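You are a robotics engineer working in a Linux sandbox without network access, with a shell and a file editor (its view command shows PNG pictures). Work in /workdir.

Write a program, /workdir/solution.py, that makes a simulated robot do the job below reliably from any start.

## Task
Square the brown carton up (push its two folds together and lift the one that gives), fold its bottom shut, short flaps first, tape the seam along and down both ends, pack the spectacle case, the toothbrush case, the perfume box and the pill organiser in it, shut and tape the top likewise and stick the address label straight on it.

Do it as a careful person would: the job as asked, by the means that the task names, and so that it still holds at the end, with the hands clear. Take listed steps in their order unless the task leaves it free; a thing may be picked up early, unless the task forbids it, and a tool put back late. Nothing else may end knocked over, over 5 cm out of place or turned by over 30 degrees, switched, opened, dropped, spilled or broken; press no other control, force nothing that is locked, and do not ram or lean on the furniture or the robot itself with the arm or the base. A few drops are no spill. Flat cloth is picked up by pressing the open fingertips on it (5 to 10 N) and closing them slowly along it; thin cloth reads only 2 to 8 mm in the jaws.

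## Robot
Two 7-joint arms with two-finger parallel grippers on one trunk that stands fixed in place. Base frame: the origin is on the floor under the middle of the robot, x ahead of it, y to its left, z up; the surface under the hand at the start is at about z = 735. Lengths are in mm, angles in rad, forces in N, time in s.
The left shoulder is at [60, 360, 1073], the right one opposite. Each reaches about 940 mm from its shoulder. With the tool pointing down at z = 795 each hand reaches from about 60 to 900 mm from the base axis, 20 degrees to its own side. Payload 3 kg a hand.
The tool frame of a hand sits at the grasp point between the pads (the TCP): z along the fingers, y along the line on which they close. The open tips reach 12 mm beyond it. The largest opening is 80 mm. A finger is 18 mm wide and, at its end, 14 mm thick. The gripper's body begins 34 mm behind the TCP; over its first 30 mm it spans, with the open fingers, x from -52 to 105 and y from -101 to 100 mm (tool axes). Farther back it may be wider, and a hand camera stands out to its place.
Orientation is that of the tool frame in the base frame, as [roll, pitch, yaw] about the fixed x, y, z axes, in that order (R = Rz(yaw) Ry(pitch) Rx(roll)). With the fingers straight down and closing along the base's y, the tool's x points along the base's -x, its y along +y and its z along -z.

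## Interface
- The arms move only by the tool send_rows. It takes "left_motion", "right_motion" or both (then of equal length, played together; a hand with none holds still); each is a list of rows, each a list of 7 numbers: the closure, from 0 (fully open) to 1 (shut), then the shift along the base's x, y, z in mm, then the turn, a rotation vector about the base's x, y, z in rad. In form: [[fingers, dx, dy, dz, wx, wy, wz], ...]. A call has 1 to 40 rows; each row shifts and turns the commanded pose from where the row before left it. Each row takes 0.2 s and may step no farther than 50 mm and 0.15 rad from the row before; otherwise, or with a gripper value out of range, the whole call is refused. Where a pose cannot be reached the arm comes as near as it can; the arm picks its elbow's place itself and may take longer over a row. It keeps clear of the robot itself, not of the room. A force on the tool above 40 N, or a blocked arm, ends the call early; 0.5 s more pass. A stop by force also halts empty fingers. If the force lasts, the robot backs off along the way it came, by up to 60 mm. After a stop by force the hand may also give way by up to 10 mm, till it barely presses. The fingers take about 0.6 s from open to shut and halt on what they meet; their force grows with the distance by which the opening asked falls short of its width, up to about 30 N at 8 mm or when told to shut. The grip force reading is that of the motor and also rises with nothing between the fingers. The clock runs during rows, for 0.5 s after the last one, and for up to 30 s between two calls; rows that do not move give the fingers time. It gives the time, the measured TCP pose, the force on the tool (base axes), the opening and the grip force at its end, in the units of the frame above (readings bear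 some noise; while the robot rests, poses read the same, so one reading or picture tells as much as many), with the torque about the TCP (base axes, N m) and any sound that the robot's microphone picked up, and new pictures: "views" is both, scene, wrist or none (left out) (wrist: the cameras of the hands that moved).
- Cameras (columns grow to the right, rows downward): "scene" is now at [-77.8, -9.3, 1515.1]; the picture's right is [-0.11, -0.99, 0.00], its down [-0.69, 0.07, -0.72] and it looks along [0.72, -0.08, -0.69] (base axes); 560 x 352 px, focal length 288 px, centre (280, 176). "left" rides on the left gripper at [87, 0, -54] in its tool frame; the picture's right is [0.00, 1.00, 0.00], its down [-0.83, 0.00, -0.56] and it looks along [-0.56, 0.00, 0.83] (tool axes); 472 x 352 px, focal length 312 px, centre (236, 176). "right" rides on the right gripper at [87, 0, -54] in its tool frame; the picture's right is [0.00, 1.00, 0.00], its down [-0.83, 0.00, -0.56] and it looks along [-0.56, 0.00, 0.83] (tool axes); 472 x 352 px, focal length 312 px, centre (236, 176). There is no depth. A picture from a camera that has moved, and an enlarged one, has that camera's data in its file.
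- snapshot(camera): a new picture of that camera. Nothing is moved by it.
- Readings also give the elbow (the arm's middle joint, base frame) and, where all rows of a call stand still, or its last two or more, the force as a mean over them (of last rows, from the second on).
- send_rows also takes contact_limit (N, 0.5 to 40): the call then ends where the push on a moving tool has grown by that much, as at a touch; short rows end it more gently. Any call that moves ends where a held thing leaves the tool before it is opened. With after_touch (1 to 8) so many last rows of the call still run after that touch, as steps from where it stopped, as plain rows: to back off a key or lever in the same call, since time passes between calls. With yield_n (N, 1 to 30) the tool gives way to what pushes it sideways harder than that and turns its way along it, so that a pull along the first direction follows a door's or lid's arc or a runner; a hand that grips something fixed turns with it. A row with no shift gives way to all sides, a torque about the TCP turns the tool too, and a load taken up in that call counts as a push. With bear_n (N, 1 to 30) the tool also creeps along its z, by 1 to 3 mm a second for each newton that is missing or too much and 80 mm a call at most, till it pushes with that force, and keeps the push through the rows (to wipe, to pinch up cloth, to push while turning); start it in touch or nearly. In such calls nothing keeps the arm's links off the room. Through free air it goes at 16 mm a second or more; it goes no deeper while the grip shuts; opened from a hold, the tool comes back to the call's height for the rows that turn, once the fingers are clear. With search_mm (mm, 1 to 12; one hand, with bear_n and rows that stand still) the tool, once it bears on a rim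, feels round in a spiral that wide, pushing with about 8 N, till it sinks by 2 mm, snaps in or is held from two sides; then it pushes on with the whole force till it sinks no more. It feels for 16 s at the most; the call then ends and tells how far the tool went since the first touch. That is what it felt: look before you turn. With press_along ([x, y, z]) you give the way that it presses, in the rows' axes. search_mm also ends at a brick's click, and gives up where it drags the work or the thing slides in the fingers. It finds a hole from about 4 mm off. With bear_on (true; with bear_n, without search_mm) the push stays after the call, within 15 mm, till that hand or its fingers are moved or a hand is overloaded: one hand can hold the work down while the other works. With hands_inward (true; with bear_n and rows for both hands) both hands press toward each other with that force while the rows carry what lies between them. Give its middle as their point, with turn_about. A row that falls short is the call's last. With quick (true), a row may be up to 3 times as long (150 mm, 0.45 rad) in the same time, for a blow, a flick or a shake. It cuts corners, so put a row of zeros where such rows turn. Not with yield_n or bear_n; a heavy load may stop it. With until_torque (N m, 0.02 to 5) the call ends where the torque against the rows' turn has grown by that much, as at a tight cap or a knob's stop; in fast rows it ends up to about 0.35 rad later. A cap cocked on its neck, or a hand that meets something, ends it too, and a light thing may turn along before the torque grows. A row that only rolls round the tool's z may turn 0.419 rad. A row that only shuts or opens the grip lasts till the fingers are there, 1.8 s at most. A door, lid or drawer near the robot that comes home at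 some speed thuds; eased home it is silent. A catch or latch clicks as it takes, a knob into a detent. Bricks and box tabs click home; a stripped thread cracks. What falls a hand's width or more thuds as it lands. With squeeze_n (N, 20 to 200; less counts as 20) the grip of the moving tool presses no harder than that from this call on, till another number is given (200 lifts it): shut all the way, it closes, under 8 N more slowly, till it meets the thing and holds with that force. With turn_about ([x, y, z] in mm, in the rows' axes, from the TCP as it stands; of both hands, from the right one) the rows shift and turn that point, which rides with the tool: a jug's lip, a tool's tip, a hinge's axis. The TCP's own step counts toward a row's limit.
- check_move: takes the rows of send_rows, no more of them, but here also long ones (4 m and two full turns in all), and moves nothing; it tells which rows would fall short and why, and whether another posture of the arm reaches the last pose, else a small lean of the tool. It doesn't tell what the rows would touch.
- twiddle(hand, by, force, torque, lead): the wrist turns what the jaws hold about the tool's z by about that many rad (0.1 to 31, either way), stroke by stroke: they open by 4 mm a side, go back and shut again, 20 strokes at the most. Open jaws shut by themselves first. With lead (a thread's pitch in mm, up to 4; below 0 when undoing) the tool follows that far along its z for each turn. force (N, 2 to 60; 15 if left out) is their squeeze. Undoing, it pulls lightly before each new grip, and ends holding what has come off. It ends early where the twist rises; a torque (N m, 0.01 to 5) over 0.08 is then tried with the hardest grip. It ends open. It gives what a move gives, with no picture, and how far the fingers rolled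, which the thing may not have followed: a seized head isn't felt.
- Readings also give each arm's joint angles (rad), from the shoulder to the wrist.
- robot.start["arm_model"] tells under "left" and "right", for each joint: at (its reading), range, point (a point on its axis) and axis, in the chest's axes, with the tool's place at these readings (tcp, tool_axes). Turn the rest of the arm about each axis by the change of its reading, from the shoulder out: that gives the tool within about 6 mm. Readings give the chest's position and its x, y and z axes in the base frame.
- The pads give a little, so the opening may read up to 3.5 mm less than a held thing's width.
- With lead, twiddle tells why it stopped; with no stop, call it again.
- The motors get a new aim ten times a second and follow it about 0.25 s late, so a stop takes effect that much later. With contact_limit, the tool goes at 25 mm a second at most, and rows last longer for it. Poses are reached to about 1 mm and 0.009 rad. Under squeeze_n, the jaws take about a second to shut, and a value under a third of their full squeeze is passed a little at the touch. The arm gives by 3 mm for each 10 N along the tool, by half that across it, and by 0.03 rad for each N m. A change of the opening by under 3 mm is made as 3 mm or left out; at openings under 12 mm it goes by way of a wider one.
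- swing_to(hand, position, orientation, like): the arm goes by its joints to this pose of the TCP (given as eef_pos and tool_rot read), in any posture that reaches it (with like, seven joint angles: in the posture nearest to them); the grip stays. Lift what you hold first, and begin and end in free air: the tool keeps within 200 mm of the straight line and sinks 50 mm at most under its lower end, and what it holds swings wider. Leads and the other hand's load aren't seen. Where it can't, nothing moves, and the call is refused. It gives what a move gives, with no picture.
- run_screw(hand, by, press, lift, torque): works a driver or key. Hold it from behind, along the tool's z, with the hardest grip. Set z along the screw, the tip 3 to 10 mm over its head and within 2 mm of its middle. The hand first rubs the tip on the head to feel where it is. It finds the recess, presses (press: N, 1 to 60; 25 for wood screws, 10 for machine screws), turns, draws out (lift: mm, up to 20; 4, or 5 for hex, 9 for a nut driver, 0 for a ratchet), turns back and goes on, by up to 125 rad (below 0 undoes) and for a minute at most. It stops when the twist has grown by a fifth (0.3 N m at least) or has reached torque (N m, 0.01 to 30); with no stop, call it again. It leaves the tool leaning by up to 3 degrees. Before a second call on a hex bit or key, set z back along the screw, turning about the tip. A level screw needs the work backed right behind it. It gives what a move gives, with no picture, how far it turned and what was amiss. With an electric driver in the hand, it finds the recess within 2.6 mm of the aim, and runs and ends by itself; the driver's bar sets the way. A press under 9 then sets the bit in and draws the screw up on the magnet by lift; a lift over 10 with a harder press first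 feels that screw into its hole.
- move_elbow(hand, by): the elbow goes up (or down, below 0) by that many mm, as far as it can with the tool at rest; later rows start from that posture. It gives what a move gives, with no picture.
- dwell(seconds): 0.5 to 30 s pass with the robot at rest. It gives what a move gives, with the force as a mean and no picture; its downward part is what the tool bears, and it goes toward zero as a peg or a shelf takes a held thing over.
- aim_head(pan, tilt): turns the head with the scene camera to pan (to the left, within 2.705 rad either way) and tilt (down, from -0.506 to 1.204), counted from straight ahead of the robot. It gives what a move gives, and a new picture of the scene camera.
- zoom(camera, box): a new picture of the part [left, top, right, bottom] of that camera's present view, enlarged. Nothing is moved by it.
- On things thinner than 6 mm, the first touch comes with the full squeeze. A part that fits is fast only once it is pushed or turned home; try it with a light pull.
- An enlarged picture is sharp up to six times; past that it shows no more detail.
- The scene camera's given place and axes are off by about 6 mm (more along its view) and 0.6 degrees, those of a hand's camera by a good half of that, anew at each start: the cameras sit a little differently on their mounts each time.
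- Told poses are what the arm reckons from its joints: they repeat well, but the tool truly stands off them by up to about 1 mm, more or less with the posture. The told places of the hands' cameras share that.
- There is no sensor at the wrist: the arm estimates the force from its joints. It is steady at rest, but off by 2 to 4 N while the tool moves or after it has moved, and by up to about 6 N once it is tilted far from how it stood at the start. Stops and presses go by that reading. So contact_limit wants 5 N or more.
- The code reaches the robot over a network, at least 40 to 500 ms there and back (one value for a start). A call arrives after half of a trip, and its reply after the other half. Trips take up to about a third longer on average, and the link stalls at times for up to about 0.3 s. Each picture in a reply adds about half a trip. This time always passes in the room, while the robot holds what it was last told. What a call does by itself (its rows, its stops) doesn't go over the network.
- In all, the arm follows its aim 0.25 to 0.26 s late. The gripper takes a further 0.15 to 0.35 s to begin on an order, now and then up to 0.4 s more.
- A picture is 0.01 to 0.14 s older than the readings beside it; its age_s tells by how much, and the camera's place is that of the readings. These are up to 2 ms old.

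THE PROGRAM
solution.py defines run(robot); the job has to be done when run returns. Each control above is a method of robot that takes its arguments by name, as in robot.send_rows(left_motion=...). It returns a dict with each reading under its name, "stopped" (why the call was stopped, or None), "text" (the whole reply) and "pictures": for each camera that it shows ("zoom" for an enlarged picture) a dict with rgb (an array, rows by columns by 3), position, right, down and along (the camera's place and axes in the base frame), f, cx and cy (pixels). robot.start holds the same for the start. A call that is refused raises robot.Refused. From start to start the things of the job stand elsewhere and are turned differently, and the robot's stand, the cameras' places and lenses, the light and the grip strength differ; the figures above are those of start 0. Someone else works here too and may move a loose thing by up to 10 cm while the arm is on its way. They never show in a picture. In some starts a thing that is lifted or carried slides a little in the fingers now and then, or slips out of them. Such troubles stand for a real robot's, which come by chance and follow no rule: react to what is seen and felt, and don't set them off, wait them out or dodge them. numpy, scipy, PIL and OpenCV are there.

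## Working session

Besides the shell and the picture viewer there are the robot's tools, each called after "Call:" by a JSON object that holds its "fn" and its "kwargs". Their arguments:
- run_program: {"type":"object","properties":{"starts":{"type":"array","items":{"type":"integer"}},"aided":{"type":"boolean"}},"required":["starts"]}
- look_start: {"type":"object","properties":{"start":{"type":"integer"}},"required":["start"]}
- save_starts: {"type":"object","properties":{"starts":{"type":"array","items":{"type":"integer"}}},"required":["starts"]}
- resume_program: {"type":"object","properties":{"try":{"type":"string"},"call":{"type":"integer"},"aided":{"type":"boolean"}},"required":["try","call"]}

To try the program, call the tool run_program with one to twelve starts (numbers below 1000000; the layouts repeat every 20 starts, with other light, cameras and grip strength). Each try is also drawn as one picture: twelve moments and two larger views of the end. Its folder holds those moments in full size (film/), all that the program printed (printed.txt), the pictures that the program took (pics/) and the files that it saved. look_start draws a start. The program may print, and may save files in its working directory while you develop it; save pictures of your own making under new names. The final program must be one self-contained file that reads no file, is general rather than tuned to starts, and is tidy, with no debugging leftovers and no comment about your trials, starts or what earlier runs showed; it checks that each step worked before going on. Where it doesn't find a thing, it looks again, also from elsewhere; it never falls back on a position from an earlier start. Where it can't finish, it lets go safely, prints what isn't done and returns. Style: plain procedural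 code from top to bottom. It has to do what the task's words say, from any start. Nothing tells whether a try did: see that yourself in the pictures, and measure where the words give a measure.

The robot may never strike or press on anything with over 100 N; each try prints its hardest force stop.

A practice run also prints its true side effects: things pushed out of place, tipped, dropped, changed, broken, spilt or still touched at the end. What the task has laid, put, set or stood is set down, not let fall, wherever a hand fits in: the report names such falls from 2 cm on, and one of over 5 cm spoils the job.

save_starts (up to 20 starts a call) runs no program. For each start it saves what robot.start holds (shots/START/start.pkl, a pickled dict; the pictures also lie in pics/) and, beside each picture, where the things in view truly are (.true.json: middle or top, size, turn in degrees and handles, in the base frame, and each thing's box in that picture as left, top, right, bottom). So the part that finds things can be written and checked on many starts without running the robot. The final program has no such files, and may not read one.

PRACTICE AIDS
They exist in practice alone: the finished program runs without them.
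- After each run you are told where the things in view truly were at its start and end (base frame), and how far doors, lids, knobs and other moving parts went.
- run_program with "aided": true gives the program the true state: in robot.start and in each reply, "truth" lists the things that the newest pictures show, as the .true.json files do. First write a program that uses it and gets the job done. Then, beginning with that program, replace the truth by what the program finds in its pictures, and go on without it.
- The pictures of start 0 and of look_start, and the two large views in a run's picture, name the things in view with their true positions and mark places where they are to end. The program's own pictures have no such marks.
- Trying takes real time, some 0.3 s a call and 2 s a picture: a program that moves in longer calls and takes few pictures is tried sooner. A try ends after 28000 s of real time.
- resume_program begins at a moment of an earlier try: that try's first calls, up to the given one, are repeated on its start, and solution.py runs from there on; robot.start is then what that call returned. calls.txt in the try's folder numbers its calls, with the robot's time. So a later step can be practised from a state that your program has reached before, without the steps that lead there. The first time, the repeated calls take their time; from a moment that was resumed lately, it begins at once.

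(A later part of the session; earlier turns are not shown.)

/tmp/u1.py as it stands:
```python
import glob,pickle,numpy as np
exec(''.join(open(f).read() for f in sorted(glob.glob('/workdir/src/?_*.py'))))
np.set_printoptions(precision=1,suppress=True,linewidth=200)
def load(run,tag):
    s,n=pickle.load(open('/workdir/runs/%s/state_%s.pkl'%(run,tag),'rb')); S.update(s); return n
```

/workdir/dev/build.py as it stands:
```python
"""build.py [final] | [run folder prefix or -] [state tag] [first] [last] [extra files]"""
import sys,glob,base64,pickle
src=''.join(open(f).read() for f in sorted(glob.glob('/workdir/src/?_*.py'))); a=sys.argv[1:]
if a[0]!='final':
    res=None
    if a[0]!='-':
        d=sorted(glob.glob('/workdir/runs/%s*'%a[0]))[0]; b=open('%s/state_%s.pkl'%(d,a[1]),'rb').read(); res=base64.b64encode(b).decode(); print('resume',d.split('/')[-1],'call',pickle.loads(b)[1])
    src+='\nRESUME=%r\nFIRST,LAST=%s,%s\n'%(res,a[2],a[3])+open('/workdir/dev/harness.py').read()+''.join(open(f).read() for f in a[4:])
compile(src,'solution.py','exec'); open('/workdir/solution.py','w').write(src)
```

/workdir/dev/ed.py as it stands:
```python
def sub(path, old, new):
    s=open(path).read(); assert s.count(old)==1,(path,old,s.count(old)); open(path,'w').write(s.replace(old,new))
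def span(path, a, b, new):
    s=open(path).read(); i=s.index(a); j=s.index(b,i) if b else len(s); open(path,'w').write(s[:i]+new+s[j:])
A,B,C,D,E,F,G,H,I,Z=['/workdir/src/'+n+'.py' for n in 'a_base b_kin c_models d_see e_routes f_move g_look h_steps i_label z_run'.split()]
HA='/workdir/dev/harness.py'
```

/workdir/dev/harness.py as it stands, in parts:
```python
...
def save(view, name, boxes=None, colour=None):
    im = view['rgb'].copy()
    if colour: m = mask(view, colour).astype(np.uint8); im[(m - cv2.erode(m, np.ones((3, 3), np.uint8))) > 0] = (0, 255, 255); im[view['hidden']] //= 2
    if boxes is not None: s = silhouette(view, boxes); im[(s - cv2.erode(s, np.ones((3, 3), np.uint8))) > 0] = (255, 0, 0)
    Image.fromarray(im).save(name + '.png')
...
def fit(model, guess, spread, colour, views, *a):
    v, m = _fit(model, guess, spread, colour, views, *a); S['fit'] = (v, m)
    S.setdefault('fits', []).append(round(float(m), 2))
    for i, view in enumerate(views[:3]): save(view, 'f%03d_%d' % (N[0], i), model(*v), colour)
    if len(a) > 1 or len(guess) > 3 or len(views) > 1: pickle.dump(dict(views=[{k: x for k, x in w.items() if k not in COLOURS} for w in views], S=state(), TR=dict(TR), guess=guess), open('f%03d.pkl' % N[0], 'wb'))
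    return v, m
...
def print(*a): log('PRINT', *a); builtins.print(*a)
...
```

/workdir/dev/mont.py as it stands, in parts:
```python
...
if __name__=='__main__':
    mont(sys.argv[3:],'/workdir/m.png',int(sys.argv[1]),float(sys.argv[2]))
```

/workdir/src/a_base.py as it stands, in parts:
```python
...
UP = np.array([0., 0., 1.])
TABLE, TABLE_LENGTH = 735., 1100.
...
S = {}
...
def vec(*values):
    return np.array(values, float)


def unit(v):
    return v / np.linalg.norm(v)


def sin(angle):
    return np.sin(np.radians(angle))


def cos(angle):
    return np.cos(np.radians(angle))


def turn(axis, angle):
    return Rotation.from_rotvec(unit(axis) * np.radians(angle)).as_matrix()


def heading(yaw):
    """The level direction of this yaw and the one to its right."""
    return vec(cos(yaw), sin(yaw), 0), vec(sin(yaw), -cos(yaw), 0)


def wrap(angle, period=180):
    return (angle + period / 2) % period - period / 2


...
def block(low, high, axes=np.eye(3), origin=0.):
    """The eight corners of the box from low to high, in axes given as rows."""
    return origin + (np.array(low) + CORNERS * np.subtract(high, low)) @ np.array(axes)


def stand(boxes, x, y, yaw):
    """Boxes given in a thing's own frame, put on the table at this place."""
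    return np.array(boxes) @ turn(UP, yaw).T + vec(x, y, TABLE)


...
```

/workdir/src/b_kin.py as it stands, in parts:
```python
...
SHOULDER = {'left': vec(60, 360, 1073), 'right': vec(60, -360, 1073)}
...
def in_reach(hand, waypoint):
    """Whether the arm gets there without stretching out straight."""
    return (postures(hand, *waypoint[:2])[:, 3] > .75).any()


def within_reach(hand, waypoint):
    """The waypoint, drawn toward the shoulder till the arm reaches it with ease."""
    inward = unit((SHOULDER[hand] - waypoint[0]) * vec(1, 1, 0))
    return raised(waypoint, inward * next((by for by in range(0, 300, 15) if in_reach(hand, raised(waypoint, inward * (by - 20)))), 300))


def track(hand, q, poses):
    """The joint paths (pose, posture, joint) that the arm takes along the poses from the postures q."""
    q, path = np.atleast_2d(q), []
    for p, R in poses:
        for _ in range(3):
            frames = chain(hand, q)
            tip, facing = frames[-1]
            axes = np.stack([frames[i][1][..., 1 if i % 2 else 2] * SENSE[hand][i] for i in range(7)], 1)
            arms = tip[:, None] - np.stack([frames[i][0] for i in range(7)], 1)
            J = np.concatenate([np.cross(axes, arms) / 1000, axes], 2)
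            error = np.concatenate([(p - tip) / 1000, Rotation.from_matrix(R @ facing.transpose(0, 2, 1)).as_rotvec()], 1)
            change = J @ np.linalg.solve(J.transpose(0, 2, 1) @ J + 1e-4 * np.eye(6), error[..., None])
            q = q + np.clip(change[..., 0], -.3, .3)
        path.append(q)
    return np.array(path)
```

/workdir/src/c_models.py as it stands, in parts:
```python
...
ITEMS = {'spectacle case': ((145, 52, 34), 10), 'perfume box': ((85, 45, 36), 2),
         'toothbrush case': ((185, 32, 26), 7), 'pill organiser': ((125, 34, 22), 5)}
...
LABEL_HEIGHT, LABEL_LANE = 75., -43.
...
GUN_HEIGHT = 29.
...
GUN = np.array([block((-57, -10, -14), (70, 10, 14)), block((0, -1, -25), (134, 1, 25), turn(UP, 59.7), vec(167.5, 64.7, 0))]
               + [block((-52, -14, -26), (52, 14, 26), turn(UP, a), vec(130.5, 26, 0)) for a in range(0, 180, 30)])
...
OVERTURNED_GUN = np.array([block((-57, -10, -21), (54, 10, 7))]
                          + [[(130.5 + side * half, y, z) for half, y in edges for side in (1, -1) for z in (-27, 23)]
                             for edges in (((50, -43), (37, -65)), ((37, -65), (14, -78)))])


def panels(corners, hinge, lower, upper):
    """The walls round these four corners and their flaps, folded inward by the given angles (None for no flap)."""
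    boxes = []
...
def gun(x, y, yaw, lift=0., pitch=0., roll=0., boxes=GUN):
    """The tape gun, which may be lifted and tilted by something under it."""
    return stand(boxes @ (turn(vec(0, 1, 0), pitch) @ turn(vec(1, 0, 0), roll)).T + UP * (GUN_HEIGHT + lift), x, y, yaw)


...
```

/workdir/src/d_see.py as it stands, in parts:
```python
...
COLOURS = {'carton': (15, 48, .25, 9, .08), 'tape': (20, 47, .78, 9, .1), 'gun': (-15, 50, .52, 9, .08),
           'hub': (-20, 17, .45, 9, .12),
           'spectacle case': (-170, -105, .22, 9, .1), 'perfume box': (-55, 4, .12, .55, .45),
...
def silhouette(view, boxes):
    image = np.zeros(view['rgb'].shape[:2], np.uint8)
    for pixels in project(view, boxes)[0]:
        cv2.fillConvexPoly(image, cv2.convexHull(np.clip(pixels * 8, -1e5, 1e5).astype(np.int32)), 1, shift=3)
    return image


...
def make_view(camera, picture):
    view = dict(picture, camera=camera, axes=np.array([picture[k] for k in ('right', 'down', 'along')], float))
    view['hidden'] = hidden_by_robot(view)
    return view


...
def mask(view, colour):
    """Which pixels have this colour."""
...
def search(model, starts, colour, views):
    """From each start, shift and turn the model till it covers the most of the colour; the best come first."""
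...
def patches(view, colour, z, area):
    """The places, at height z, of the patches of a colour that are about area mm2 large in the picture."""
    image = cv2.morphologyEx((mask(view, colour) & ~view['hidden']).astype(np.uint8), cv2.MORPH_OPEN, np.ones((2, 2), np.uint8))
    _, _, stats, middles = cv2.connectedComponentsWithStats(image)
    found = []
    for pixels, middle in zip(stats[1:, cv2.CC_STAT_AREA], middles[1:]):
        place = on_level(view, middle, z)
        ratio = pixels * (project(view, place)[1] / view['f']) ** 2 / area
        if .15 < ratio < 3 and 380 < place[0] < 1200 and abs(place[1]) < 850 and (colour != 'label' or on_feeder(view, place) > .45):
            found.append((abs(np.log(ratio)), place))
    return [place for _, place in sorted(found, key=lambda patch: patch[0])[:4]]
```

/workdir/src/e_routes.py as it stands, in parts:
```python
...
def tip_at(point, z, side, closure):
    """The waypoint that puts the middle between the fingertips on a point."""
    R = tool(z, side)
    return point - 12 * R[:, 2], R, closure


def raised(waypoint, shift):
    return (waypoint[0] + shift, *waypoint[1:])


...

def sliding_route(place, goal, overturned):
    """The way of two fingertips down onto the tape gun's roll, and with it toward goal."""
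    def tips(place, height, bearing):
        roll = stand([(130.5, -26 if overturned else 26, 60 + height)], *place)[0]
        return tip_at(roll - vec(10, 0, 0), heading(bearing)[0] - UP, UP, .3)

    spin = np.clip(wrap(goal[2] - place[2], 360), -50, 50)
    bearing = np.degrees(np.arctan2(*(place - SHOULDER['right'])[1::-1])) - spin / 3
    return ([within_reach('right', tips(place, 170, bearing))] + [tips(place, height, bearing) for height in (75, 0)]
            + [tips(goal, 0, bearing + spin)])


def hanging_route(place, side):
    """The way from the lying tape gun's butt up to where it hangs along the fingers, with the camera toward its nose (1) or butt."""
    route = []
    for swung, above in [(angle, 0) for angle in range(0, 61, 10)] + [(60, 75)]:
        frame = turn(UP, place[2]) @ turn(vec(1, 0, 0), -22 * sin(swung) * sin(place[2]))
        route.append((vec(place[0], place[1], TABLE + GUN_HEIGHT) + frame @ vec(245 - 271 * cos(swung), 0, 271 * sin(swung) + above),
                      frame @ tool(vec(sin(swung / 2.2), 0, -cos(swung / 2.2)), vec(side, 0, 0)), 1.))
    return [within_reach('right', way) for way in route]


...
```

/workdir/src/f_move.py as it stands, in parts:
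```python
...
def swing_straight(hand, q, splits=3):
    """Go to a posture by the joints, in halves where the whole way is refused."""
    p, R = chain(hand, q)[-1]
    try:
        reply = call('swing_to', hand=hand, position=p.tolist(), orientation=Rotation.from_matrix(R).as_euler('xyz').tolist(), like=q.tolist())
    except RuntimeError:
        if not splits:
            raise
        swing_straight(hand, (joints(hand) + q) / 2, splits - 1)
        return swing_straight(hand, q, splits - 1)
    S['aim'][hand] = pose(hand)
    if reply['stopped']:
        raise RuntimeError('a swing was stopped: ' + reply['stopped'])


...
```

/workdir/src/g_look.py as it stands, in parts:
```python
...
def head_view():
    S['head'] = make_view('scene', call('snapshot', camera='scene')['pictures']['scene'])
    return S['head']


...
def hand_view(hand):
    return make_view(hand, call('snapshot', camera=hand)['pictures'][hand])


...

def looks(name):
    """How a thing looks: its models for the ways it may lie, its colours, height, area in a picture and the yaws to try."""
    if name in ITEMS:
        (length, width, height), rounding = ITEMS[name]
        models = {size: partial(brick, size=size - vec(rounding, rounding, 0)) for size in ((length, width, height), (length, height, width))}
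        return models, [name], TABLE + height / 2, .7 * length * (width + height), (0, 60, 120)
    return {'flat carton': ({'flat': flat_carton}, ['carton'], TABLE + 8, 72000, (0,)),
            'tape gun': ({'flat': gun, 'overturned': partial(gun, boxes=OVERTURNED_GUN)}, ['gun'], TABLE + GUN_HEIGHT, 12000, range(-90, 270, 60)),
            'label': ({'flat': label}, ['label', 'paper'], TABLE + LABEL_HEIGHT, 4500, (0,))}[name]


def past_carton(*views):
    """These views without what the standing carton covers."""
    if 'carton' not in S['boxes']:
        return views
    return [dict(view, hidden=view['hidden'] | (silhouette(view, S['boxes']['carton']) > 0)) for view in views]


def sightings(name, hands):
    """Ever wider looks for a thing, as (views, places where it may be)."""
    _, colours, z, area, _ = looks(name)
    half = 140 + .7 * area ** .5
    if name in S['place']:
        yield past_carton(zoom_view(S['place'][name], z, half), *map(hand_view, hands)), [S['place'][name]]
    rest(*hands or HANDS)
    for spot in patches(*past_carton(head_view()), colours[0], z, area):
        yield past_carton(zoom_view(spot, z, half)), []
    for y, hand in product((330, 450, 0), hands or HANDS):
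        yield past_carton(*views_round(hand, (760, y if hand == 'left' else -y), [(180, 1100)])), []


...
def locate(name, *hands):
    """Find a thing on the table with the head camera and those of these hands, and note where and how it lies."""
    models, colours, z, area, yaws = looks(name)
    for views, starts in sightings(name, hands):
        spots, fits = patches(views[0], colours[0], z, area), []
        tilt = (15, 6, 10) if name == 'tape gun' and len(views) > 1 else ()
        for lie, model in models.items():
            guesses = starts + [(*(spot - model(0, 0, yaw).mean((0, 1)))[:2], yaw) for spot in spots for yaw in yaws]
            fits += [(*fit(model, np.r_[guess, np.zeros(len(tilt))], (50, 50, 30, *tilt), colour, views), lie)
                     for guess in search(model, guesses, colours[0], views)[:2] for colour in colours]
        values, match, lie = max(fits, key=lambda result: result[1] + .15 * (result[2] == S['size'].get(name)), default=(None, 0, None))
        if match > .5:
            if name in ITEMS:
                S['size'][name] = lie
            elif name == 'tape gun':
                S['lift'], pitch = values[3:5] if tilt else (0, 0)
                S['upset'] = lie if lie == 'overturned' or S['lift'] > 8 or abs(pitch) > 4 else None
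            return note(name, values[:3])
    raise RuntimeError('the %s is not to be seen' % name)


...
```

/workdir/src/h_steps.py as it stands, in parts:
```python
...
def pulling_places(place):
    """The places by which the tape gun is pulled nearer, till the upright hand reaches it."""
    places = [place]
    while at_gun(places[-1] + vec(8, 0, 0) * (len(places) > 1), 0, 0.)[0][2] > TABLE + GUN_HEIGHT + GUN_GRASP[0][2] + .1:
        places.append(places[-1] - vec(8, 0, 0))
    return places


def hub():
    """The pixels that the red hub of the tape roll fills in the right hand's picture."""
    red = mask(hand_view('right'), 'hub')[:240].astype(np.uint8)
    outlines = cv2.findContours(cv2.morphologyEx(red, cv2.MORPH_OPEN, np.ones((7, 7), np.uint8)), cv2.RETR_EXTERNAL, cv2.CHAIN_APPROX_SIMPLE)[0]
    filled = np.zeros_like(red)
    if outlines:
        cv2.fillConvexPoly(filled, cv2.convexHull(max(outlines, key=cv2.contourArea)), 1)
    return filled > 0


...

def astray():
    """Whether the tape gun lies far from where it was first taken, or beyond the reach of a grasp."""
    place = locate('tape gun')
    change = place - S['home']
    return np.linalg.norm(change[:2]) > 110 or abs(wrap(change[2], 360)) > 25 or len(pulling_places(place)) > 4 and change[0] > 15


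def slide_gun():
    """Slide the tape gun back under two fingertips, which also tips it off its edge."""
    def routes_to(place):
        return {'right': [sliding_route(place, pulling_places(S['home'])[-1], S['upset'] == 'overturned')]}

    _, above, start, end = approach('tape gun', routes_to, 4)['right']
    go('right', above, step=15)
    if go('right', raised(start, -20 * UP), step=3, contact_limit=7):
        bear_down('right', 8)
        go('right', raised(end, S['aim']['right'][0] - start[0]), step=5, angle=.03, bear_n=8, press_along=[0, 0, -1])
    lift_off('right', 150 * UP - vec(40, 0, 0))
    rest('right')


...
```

```bash
cd /workdir; cat > /tmp/v5.py <<'EOF'
exec(open('/tmp/u1.py').read())
from PIL import Image; import json
def edge(x,y,yaw,lift=0,pitch=0,roll=0): return gun(x,y,yaw,lift,pitch-20,roll-90)
def edge2(x,y,yaw,lift=0,pitch=0,roll=0): return gun(x,y,yaw,lift,pitch-20,roll+90,OVERTURNED_GUN)
ims=[]
for run in ('118_start68','118_start71','118_start73','118_start75','117_start71','117_start73','117_start72'):
    tags=sorted(glob.glob('/workdir/runs/%s/state_d*'%run)); load(run,tags[-1].split('_')[-1][:-4])
    ref=np.array(Image.open(sorted(glob.glob('/workdir/runs/%s/drop*'%run))[-1]))
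    f=[f for f in sorted(glob.glob('/workdir/runs/%s/pics/*zoom*.png'%run)) if np.array(Image.open(f)).shape==ref.shape and np.abs(np.array(Image.open(f)).astype(int)-ref).mean()<.5][0]
    pic=json.load(open(f[:-3]+'json')); pic['rgb']=ref; view=make_view('scene',pic)
    spots=patches(view,'gun',TABLE+29,12000); out=[]
    for model in (gun,partial(gun,boxes=OVERTURNED_GUN),edge,edge2):
        guesses=[(*(spot - model(0, 0, yaw).mean((0, 1)))[:2], yaw) for spot in spots for yaw in range(-90,270,60)]
        out.append(max([(*fit(model,g,(50,50,30),'gun',[view]),model) for g in search(model,guesses,'gun',[view])[:2]],key=lambda r:r[1],default=(vec(0,0,0),0,model)))
    print(run,len(spots),*['%s %.2f'%(v.round(),m) for v,m,_ in out]); v,m,model=max(out,key=lambda r:r[1])
    im=ref.copy(); mk=mask(view,'gun').astype(np.uint8); im[(mk-cv2.erode(mk,np.ones((3,3),np.uint8)))>0]=(0,255,255); s=silhouette(view,model(*v)); im[(s-cv2.erode(s,np.ones((3,3),np.uint8)))>0]=(255,0,0); ims.append(cv2.resize(im[:230,:460],(460,230)))
Image.fromarray(np.vstack([np.hstack(ims[:3]),np.hstack(ims[3:6])])).save('/workdir/m.png')
EOF
python3 /tmp/v5.py
```

```text
118_start68 2 [ 979. -330.   54.] 0.15 [1005. -228.  -72.] 0.65 [1102. -435.  152.] 0.27 [ 989. -220.  -86.] 0.42
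118_start71 3 [ 893. -273.   42.] 0.21 [ 951. -191.  -52.] 0.23 [ 929. -186. -102.] 0.61 [ 923. -185. -101.] 0.64
118_start73 4 [1185.  164.  200.] 0.41 [ 917. -461.   69.] 0.23 [1016.  225.  -96.] 0.39 [908. 103. -13.] 0.52
118_start75 1 [ 950. -206.  105.] 0.58 [ 947. -209.  124.] 0.31 [ 946. -189.  128.] 0.47 [ 951. -184.  128.] 0.48
117_start71 2 [ 916. -239. -109.] 0.26 [ 934. -238.  268.] 0.64 [ 924. -232.  240.] 0.34 [ 923. -237. -110.] 0.46
117_start73 4 [1182.  160.  199.] 0.38 [996. 203. -43.] 0.48 [1026.  224.  -96.] 0.43 [1041. -401.  130.] 0.23
117_start72 2 [ 878. -154.  235.] 0.75 [ 894. -158. -107.] 0.34 [ 845. -145. -105.] 0.27 [ 880. -168.  235.] 0.22
```

View /workdir/m.png

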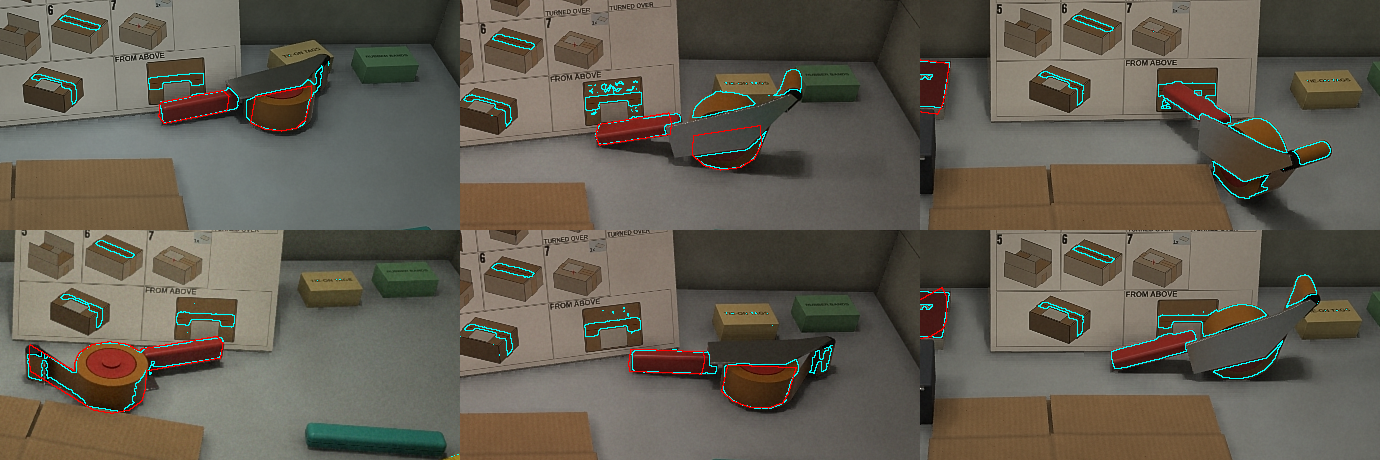

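```bash
cd /workdir; cat > /tmp/e6.py <<'EOF'
exec(open('/workdir/dev/ed.py').read())
sub(C,"""((37, -65), (14, -78)))])
""","""((37, -65), (14, -78)))])
# What is in sight when it stands on its roll and its butt.
STANDING_GUN = np.array([GUN[0], block((96, 52, -26), (165, 74, -10)), block((96, -22, -12), (165, 0, 26)),
                         block((224, -45, -12), (248, -21, 25))]) @ (turn(vec(0, 1, 0), -20) @ turn(vec(1, 0, 0), -90)).T
""")
sub(G,"""            'tape gun': ({'flat': gun, 'overturned': partial(gun, boxes=OVERTURNED_GUN)}, ['gun'], TABLE + GUN_HEIGHT, 12000, range(-90, 270, 60)),""",
"""            'tape gun': ({'flat': gun, 'overturned': partial(gun, boxes=OVERTURNED_GUN), 'standing': partial(gun, boxes=STANDING_GUN)},
                         ['gun'], TABLE + GUN_HEIGHT, 12000, range(-90, 270, 45)),""")
sub(G,"""(*(spot - model(0, 0, yaw).mean((0, 1)))[:2], yaw)""","""(*(spot - model(0, 0, yaw)[:99 if lie == 'flat' else 1].mean((0, 1)))[:2], yaw)""")
sub(D,"380 < place[0] < 1200","380 < place[0] < 1080")
EOF
python3 /tmp/e6.py; sed -i "s/for model in (gun,.*/for lie,model in looks('tape gun')[0].items():/; s/model(0, 0, yaw).mean/model(0,0,yaw)[:99 if lie=='flat' else 1].mean/; s/270,60/270,45/" /tmp/v5.py; time python3 /tmp/v5.py
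```

```text
118_start68 2 [ 977. -323.   47.] 0.19 [1005. -228.  288.] 0.65 [ 997. -384.  149.] 0.23
118_start71 3 [1000. -321.   91.] 0.17 [ 945. -186.  -55.] 0.19 [ 928. -184.  256.] 0.54
118_start73 4 [1205.  104.  173.] 0.44 [ 916. -461.   69.] 0.23 [1065.   58.  176.] 0.56
118_start75 1 [ 950. -206.  105.] 0.58 [ 947. -209.  125.] 0.32 [ 929. -139.  141.] 0.19
117_start71 2 [ 916. -239.  251.] 0.28 [ 934. -239.  -93.] 0.68 [ 917. -279.  188.] 0.18
117_start73 4 [1205.   89.  167.] 0.48 [1043. -426.  138.] 0.21 [1065.   58.  175.] 0.56
117_start72 2 [ 879. -154.  235.] 0.74 [ 894. -158. -107.] 0.34 [ 880. -152.  210.] 0.27
real	0m16.533s
user	0m16.186s
sys	0m0.500s
```

View /workdir/m.png

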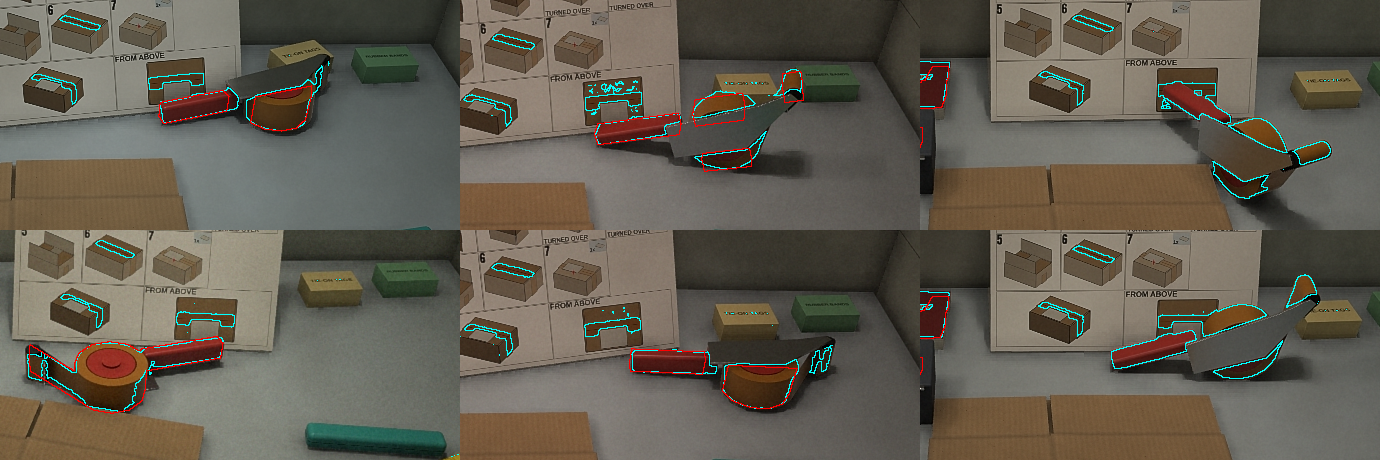

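```bash
cd /workdir; sed -i "s/for spot in spots for yaw/for spot in (spots if lie=='flat' else patches(view,'hub',TABLE+29,4000)) for yaw/; s/for g in search(model,guesses,'gun',\[view\])\[:2\]/for g in [g for g in search(model,guesses,'gun',[view]) if g[0]<1030][:2]/" /tmp/v5.py; time python3 /tmp/v5.py;  sed -i "s/(spots if lie=='flat' else patches(view,'hub',TABLE+29,4000))/patches(view,'hub',TABLE+29,4000)/; s/\[:99 if lie=='flat' else 1\]/[:1]/" /tmp/v5.py; python3 /tmp/v5.py
```

```text
118_start68 2 [ 977. -323.   47.] 0.19 [1005. -228.  -72.] 0.65 [ 998. -384.  149.] 0.24
118_start71 3 [1000. -321.   91.] 0.17 [ 937. -192.  275.] 0.38 [ 928. -184.  256.] 0.54
118_start73 4 [914. 214. -34.] 0.32 [1019.   86.  138.] 0.16 [ 965. -372.  189.] 0.34
118_start75 1 [ 950. -206.  105.] 0.58 [ 947. -209.  125.] 0.32 [ 950. -208.  136.] 0.30
117_start71 2 [ 916. -239.  251.] 0.28 [ 934. -238.  -92.] 0.64 [ 894. -401.  148.] 0.31
117_start73 4 [912. 211. -34.] 0.36 [ 972. -276.  -47.] 0.19 [ 951. -274.  -92.] 0.50
117_start72 2 [ 879. -154.  235.] 0.74 [ 894. -158.  253.] 0.34 [ 880. -152.  210.] 0.27
118_start68 2 [ 977. -323.   46.] 0.19 [1005. -228.  -72.] 0.65 [ 998. -384.  149.] 0.24
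118_start71 3 [ 893. -272.   41.] 0.23 [ 937. -192.  275.] 0.38 [ 928. -184.  256.] 0.54
118_start73 4 [ 903. -462.   46.] 0.28 [1019.   86.  138.] 0.16 [ 965. -372.  189.] 0.34
118_start75 1 [ 950. -206.  105.] 0.58 [ 947. -209.  125.] 0.32 [ 950. -208.  136.] 0.30
117_start71 2 [ 919. -239.  250.] 0.26 [ 934. -238.  -92.] 0.64 [ 894. -401.  148.] 0.31
117_start73 4 [ 940. -253.  -62.] 0.26 [ 972. -276.  -47.] 0.19 [ 951. -274.  -92.] 0.50
117_start72 2 [ 878. -154. -125.] 0.77 [ 894. -158.  253.] 0.34 [ 880. -152.  210.] 0.27
real	0m15.013s
user	0m14.717s
sys	0m0.456s
```

```bash
cd /workdir; cat > /tmp/e7.py <<'EOF'
exec(open('/workdir/dev/ed.py').read())
span(G,"def looks(name):","def past_carton",'''def looks(name):
    """A thing's models for the ways it may lie, its colours, the yaws to try, and the colour, height and area of its middle patch."""
    if name in ITEMS:
        (length, width, height), rounding = ITEMS[name]
        models = {size: partial(brick, size=size - vec(rounding, rounding, 0)) for size in ((length, width, height), (length, height, width))}
        return models, [name], (0, 60, 120), (name, TABLE + height / 2, .7 * length * (width + height))
    if name == 'tape gun':
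        models = {'flat': gun, 'overturned': partial(gun, boxes=OVERTURNED_GUN), 'standing': partial(gun, boxes=STANDING_GUN)}
        return models, ['gun'], range(-90, 270, 45), ('red', TABLE + GUN_HEIGHT, 4000)
    if name == 'label':
        return {'flat': label}, ['label', 'paper'], (0,), ('label', TABLE + LABEL_HEIGHT, 4500)
    return {'flat': flat_carton}, ['carton'], (0,), ('carton', TABLE + 8, 72000)


''')
sub(G,"""    _, colours, z, area, _ = looks(name)
    half = 140 + .7 * area ** .5
""","""    colour, z, area = looks(name)[-1]
    half = {'tape gun': 270, 'flat carton': 330}.get(name, 200)
""")
sub(G,"patches(*past_carton(head_view()), colours[0], z, area)","patches(*past_carton(head_view()), colour, z, area)")
sub(G,"    models, colours, z, area, yaws = looks(name)","    models, colours, yaws, patch = looks(name)")
span(G,"        spots, fits = patches(views[0]","        values, match, lie = max",'''        starts += [(*spot[:2], yaw) for spot in patches(views[0], *patch) for yaw in yaws]
        tilt = (15, 6, 10) if name == 'tape gun' and len(views) > 1 else ()
        fits = []
        for lie, model in models.items():
            guesses = [guess for guess in search(model, starts, colours[0], views) if guess[0] < 1050]
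            fits += [(*fit(model, np.r_[guess, np.zeros(len(tilt))], (50, 50, 30, *tilt), colour, views), lie)
                     for guess in guesses[:2] for colour in colours]
''')
sub(G,"lie if lie == 'overturned' or","lie if lie != 'flat' or")
sub(D,"'hub': (-20","'red': (-20")
sub(H,"mask(hand_view('right'), 'hub')","mask(hand_view('right'), 'red')")
span(E,"def sliding_route","def hanging_route",'''def sliding_route(place, goal, lie):
    """The way of two fingertips down onto the tape gun's roll, and with it toward goal."""
    def tips(place, height, bearing):
        roll = stand([{'overturned': (130, -26, 60), 'standing': (130, 0, 110)}.get(lie, (130, 26, 60))], *place)[0]
        return tip_at(roll + vec(-10, 0, height), heading(bearing)[0] * sin(50) - UP * cos(50), UP, .4)

    spin = np.clip(wrap(goal[2] - place[2], 360), -50, 50)
    bearing = np.degrees(np.arctan2(*(place - SHOULDER['right'])[1::-1])) - spin / 4
    return ([within_reach('right', tips(place, height, bearing), spare) for height, spare in ((170, 60), (60, 0), (0, 0))]
            + [tips(goal, 0, bearing + spin)])


''')
span(B,"def within_reach","def track",'''def within_reach(hand, waypoint, spare=20):
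    """The waypoint, drawn toward the shoulder till the arm reaches it with so much to spare."""
    inward = unit((SHOULDER[hand] - waypoint[0]) * vec(1, 1, 0))
    return raised(waypoint, inward * next((by for by in range(0, 300, 8) if in_reach(hand, raised(waypoint, inward * (by - spare)))), 300))


''')
sub(H,"S['upset'] == 'overturned')]}","S['upset'])]}")
span(H,"def astray","def slide_gun",'''def astray():
    """Whether the tape gun has come far from where it was first taken, out of the reach of a grasp, or onto its edge."""
    place = locate('tape gun')
    change = place - S['home']
    return (np.linalg.norm(change[:2]) > 110 or abs(wrap(change[2], 360)) > 25 or S['upset'] == 'standing'
            or change[0] > 15 and len(pulling_places(place)) > 4)


''')
EOF
python3 /tmp/e7.py; grep -n "'tape'" src/*.py | cut -c1-120; python3 dev/build.py - - 0 1 dev/g5.py; cat > /tmp/v6.py <<'EOF'
exec(open('/tmp/u1.py').read())
from PIL import Image; import json
n=0
for d in sorted(glob.glob('/workdir/runs/*/state_1.pkl')):
    run=d.split('/')[-2]; fs=sorted(glob.glob('/workdir/runs/%s/pics/*_scene.png'%run))
    if not fs: continue
    load(run,'1'); fs=[f for f in fs if 25<int(f.split('/')[-1][:3])<60]
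    if not fs: continue
    f=fs[0]; pic=json.load(open(f[:-3]+'json')); pic={**{k:S['head'][k] for k in ('f','cx','cy','position')},**dict(zip(('right','down','along'),S['head']['axes'])),'rgb':np.array(Image.open(f))}; view=make_view('scene',pic)
    print(run[4:],[int(np.linalg.norm(s[:2]-S['place']['tape gun'][:2])) for s in patches(view,'red',TABLE+29,4000)],end='; ')
EOF
python3 /tmp/v6.py; ls shots | wc -l
```

```text
src/d_see.py:4:COLOURS = {'carton': (15, 48, .25, 9, .08), 'tape': (20, 47, .78, 9, .1), 'gun': (-15, 50, .52, 9, .08),
start68 [14, 159]; start69 [15, 157]; start70 [17, 155]; start73 [12, 163]; start74 [15, 161]; start75 [16, 162]; start68 [14, 159]; start71 [15, 156, 684]; start72 [16, 156]; start73 [13, 165]; start75 [16, 162]; start68 [14, 159]; start71 [16, 157, 683]; start73 [14, 164]; start75 [15, 162]; 20
```

Call:
{"fn": "run_program", "kwargs": {"starts": [71,72,73,74], "aided": true}}

```text
start 71: the program ran to its end; ended at 1313 s after 514 calls; force stops 0; side effects: none; picture: runs/119_start71/film.png
truly, at the start (base frame, mm): brown carton middle [681.0, 51.0, 737.0], turned -87.0 degrees; spectacle case middle [734.0, 364.0, 752.0], turned 178.0 degrees; brown carton inside top [637.0, 49.0, 823.0], turned -87.0 degrees; toothbrush case middle [699.0, -358.0, 748.0], turned -94.0 degrees; perfume box middle [700.0, 249.0, 753.0], turned -137.0 degrees; pill organiser middle [641.0, -369.0, 746.0], turned -93.0 degrees; address label middle [870.0, 265.0, 810.0], turned -78.0 degrees; brown carton left bottom flap middle [589.0, 81.0, 744.0], turned to 0.0 degrees (shut 90.0, open 0.0); brown carton back bottom flap middle [597.0, -124.0, 747.0], turned to 0.0 degrees (shut 90.0, open 0.0); brown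 carton front bottom flap middle [588.0, 46.0, 737.0], turned to 0.0 degrees (shut 90.0, open 0.0); brown carton left wall middle [679.0, 86.0, 744.0], turned to 2.0 degrees (shut 90.0, open 0.0); brown carton back wall middle [691.0, -118.0, 747.0], turned to 178.0 degrees (shut 90.0, open 0.0); brown carton left top flap middle [769.0, 92.0, 744.0], turned to 0.0 degrees (shut 90.0, open 0.0); brown carton back top flap middle [785.0, -113.0, 747.0], turned to 0.0 degrees (shut 90.0, open 0.0); brown carton front top flap middle [775.0, 57.0, 737.0], turned to 0.0 degrees (shut 90.0, open 0.0); red tape gun middle [817.0, -394.0, 764.0], turned -89.0 degrees
truly, at the end (base frame, mm): spectacle case middle [735.0, 367.0, 752.0], turned 179.0 degrees; brown carton inside top [630.0, 170.0, 823.0], turned -88.0 degrees; toothbrush case middle [701.0, -542.0, 748.0], turned -80.0 degrees; perfume box middle [708.0, 318.0, 753.0], turned -179.0 degrees; pill organiser middle [626.0, -372.0, 746.0], turned -78.0 degrees; address label middle [870.0, 265.0, 810.0], turned -78.0 degrees
truly, parts that move: brown carton left bottom flap turns from 90 (shut) to 0 (open) degrees: 0 at the start, 0 to 0 on the way, 0 at the end; brown carton back bottom flap turns from 90 (shut) to 0 (open) degrees: 0 at the start, 0 to 0 on the way, 0 at the end; brown carton front bottom flap turns from 90 (shut) to 0 (open) degrees: 0 at the start, 0 to 0 on the way, 0 at the end; brown carton left wall turns from 90 (shut) to 0 (open) degrees: 2 at the start, 2 to 2 on the way, 2 at the end; brown carton back wall turns from 90 (shut) to 0 (open) degrees: 178 at the start, 178 to 178 on the way, 178 at the end; brown carton left top flap turns from 90 (shut) to 0 (open) degrees: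 0 at the start, 0 to 0 on the way, 0 at the end; brown carton back top flap turns from 90 (shut) to 0 (open) degrees: 0 at the start, 0 to 0 on the way, -0 at the end; brown carton front top flap turns from 90 (shut) to 0 (open) degrees: 0 at the start, 0 to 0 on the way, 0 at the end
Trying again, because the tape gun cannot be taken up
Trying again, because the tape gun cannot be taken up
Trying again, because the tape gun cannot be taken up

start 72: the program ran to its end; ended at 952 s after 375 calls; force stops 1, the hardest at 40 N; side effects: none; picture: runs/119_start72/film.png
truly, at the start (base frame, mm): brown carton middle [739.0, 56.0, 737.0], turned -95.0 degrees; spectacle case middle [617.0, 334.0, 752.0], turned 74.0 degrees; brown carton inside top [695.0, 61.0, 823.0], turned -95.0 degrees; toothbrush case middle [646.0, -363.0, 748.0], turned -89.0 degrees; perfume box middle [715.0, 367.0, 753.0], turned 70.0 degrees; pill organiser middle [583.0, -393.0, 746.0], turned -78.0 degrees; address label middle [808.0, 271.0, 810.0], turned -99.0 degrees; brown carton back bottom flap middle [629.0, -104.0, 747.0], turned to 0.0 degrees (shut 90.0, open 0.0); brown carton left bottom flap middle [653.0, 100.0, 744.0], turned to 0.0 degrees (shut 90.0, open 0.0); brown carton back wall middle [723.0, -113.0, 747.0], turned to 178.0 degrees (shut 90.0, open 0.0); brown carton front bottom flap middle [646.0, 65.0, 737.0], turned to 0.0 degrees (shut 90.0, open 0.0); brown carton left wall middle [742.0, 91.0, 744.0], turned to 2.0 degrees (shut 90.0, open 0.0); label feeder middle [834.0, 267.0, 772.0], turned -99.0 degrees; brown carton back top flap middle [816.0, -122.0, 747.0], turned to 0.0 degrees (shut 90.0, open 0.0)
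truly, at the end (base frame, mm): spectacle case middle [617.0, 334.0, 752.0], turned 74.0 degrees; brown carton inside top [694.0, 112.0, 823.0], turned -103.0 degrees; toothbrush case middle [646.0, -363.0, 748.0], turned -89.0 degrees; perfume box middle [715.0, 367.0, 753.0], turned 70.0 degrees; pill organiser middle [583.0, -393.0, 746.0], turned -78.0 degrees; address label middle [808.0, 271.0, 810.0], turned -100.0 degrees; red tape gun middle [816.0, -355.0, 764.0], turned -114.0 degrees; pack of tie-on tags middle [1052.0, -382.0, 752.0], turned -87.0 degrees; brown carton back top flap middle [790.0, -85.0, 746.0], turned to 0.4 degrees (shut 90.0, open 0.0); pack of rubber bands middle [1082.0, -522.0, 752.0], turned -87.0 degrees; brown carton back wall middle [699.0, -64.0, 747.0], turned to 178.0 degrees (shut 90.0, open 0.0); brown carton back bottom flap middle [607.0, -43.0, 747.0], turned to 0.0 degrees (shut 90.0, open 0.0); leaflet middle [1073.0, -94.0, 868.0], turned -90.0 degrees
truly, parts that move: brown carton back bottom flap turns from 90 (shut) to 0 (open) degrees: 0 at the start, 0 to 0 on the way, 0 at the end; brown carton left bottom flap turns from 90 (shut) to 0 (open) degrees: 0 at the start, 0 to 0 on the way, 0 at the end; brown carton back wall turns from 90 (shut) to 0 (open) degrees: 178 at the start, 178 to 178 on the way, 178 at the end; brown carton front bottom flap turns from 90 (shut) to 0 (open) degrees: 0 at the start, 0 to 0 on the way, 0 at the end; brown carton left wall turns from 90 (shut) to 0 (open) degrees: 2 at the start, 2 to 2 on the way, 2 at the end; brown carton back top flap turns from 90 (shut) to 0 (open) degrees: 0 at the start, 0 to 0.4 on the way, 0.4 at the end; brown carton left top flap turns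 from 90 (shut) to 0 (open) degrees: 0 at the start, -0.1 to 0 on the way, -0.1 at the end; brown carton front top flap turns from 90 (shut) to 0 (open) degrees: 0 at the start, 0 to 0 on the way, 0 at the end
Trying again, because the tape gun cannot be taken up
Trying again, because the tape gun cannot be taken up
Trying again, because the tape gun cannot be taken up

start 73: the program ran to its end; ended at 689 s after 297 calls; force stops 0; side effects: none; picture: runs/119_start73/film.png
truly, at the start (base frame, mm): brown carton middle [737.0, -147.0, 737.0], turned -90.0 degrees; spectacle case middle [622.0, 113.0, 752.0], turned -88.0 degrees; brown carton inside top [692.0, -147.0, 823.0], turned -90.0 degrees; toothbrush case middle [694.0, -624.0, 748.0], turned -83.0 degrees; perfume box middle [723.0, 136.0, 753.0], turned 121.0 degrees; pill organiser middle [632.0, -601.0, 746.0], turned 93.0 degrees; address label middle [837.0, 113.0, 810.0], turned -90.0 degrees; brown carton back bottom flap middle [643.0, -317.0, 747.0], turned to 0.0 degrees (shut 90.0, open 0.0); brown carton left bottom flap middle [647.0, -112.0, 744.0], turned to 0.0 degrees (shut 90.0, open 0.0); brown carton front bottom flap middle [643.0, -147.0, 737.0], turned to 0.0 degrees (shut 90.0, open 0.0); brown carton back wall middle [737.0, -317.0, 747.0], turned to 178.0 degrees (shut 90.0, open 0.0); brown carton left wall middle [737.0, -112.0, 744.0], turned to 2.0 degrees (shut 90.0, open 0.0)
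truly, at the end (base frame, mm): spectacle case middle [621.0, 129.0, 752.0], turned -91.0 degrees; brown carton inside top [682.0, -62.0, 824.0], turned -91.0 degrees; toothbrush case middle [687.0, -633.0, 748.0], turned -79.0 degrees; perfume box middle [723.0, 136.0, 753.0], turned 121.0 degrees; pill organiser middle [632.0, -601.0, 746.0], turned 93.0 degrees; address label middle [837.0, 113.0, 810.0], turned -90.0 degrees
truly, parts that move: brown carton back bottom flap turns from 90 (shut) to 0 (open) degrees: 0 at the start, 0 to 0.1 on the way, -0 at the end; brown carton left bottom flap turns from 90 (shut) to 0 (open) degrees: 0 at the start, 0 to 0 on the way, -0 at the end; brown carton front bottom flap turns from 90 (shut) to 0 (open) degrees: 0 at the start, 0 to 0.2 on the way, -0 at the end; brown carton back wall turns from 90 (shut) to 0 (open) degrees: 178 at the start, 178 to 178 on the way, 178 at the end; brown carton left wall turns from 90 (shut) to 0 (open) degrees: 2 at the start, 2 to 2 on the way, 2 at the end; brown carton left top flap turns from 90 (shut) to 0 (open) degrees: 0 at the start, -0.3 to 0.4 on the way, 0.2 at the end; brown carton front top flap turns from 90 (shut) to 0 (open) degrees: 0 at the start, 0 to 0.3 on the way, 0 at the end; brown carton right bottom flap turns from 90 (shut) to 0 (open) degrees: -0 at the start, -0 to 0.2 on the way, 0.2 at the end

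start 74: the program ran to its end; ended at 600 s after 332 calls; force stops 1, the hardest at 40 N; side effects: none; picture: runs/119_start74/film.png
truly, at the start (base frame, mm): brown carton middle [713.0, -28.0, 737.0], turned -93.0 degrees; spectacle case middle [615.0, 276.0, 752.0], turned 95.0 degrees; brown carton inside top [668.0, -26.0, 823.0], turned -93.0 degrees; toothbrush case middle [673.0, -465.0, 748.0], turned -82.0 degrees; perfume box middle [703.0, 228.0, 753.0], turned -72.0 degrees; pill organiser middle [591.0, -396.0, 746.0], turned 77.0 degrees; address label middle [814.0, 200.0, 810.0], turned -93.0 degrees; brown carton back bottom flap middle [611.0, -193.0, 747.0], turned to 0.0 degrees (shut 90.0, open 0.0); brown carton back wall middle [705.0, -197.0, 747.0], turned to 178.0 degrees (shut 90.0, open 0.0); brown carton back top flap middle [798.0, -202.0, 747.0], turned to 0.0 degrees (shut 90.0, open 0.0); brown carton front bottom flap middle [619.0, -23.0, 737.0], turned to 0.0 degrees (shut 90.0, open 0.0); brown carton left bottom flap middle [625.0, 12.0, 744.0], turned to 0.0 degrees (shut 90.0, open 0.0); brown carton left wall middle [714.0, 7.0, 744.0], turned to 2.0 degrees (shut 90.0, open 0.0); brown carton front top flap middle [806.0, -32.0, 737.0], turned to 0.0 degrees (shut 90.0, open 0.0); brown carton left top flap middle [804.0, 3.0, 744.0], turned to 0.0 degrees (shut 90.0, open 0.0)
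truly, at the end (base frame, mm): brown carton middle [707.0, 31.0, 737.0], turned -95.0 degrees; spectacle case middle [615.0, 276.0, 752.0], turned 95.0 degrees; brown carton inside top [663.0, 35.0, 823.0], turned -95.0 degrees; toothbrush case middle [673.0, -465.0, 748.0], turned -82.0 degrees; perfume box middle [703.0, 228.0, 753.0], turned -72.0 degrees; pill organiser middle [591.0, -396.0, 746.0], turned 77.0 degrees; address label middle [814.0, 200.0, 810.0], turned -93.0 degrees
truly, parts that move: brown carton back bottom flap turns from 90 (shut) to 0 (open) degrees: 0 at the start, 0 to 0 on the way, 0 at the end; brown carton back wall turns from 90 (shut) to 0 (open) degrees: 178 at the start, 178 to 178 on the way, 178 at the end; brown carton back top flap turns from 90 (shut) to 0 (open) degrees: 0 at the start, 0 to 0.5 on the way, 0.4 at the end; brown carton front bottom flap turns from 90 (shut) to 0 (open) degrees: 0 at the start, 0 to 0 on the way, 0 at the end; brown carton left bottom flap turns from 90 (shut) to 0 (open) degrees: 0 at the start, 0 to 0 on the way, 0 at the end; brown carton left wall turns from 90 (shut) to 0 (open) degrees: 2 at the start, 2 to 2 on the way, 2 at the end; brown carton front top flap turns from 90 (shut) to 0 (open) degrees: 0 at the start, 0 to 0 on the way, 0 at the end; brown carton left top flap turns from 90 (shut) to 0 (open) degrees: 0 at the start, -0.6 to 0 on the way, -0.6 at the end
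Trying again, because a move was stopped: stopped in row 21 (right hand): the force on the tool passed its limit at 40 N (the readings are from after the stop); the commanded pose is now the measured one
Trying again, because out of the reach of the right arm
Trying again, because out of the reach of the right arm
Trying again, because out of the reach of the right arm
```

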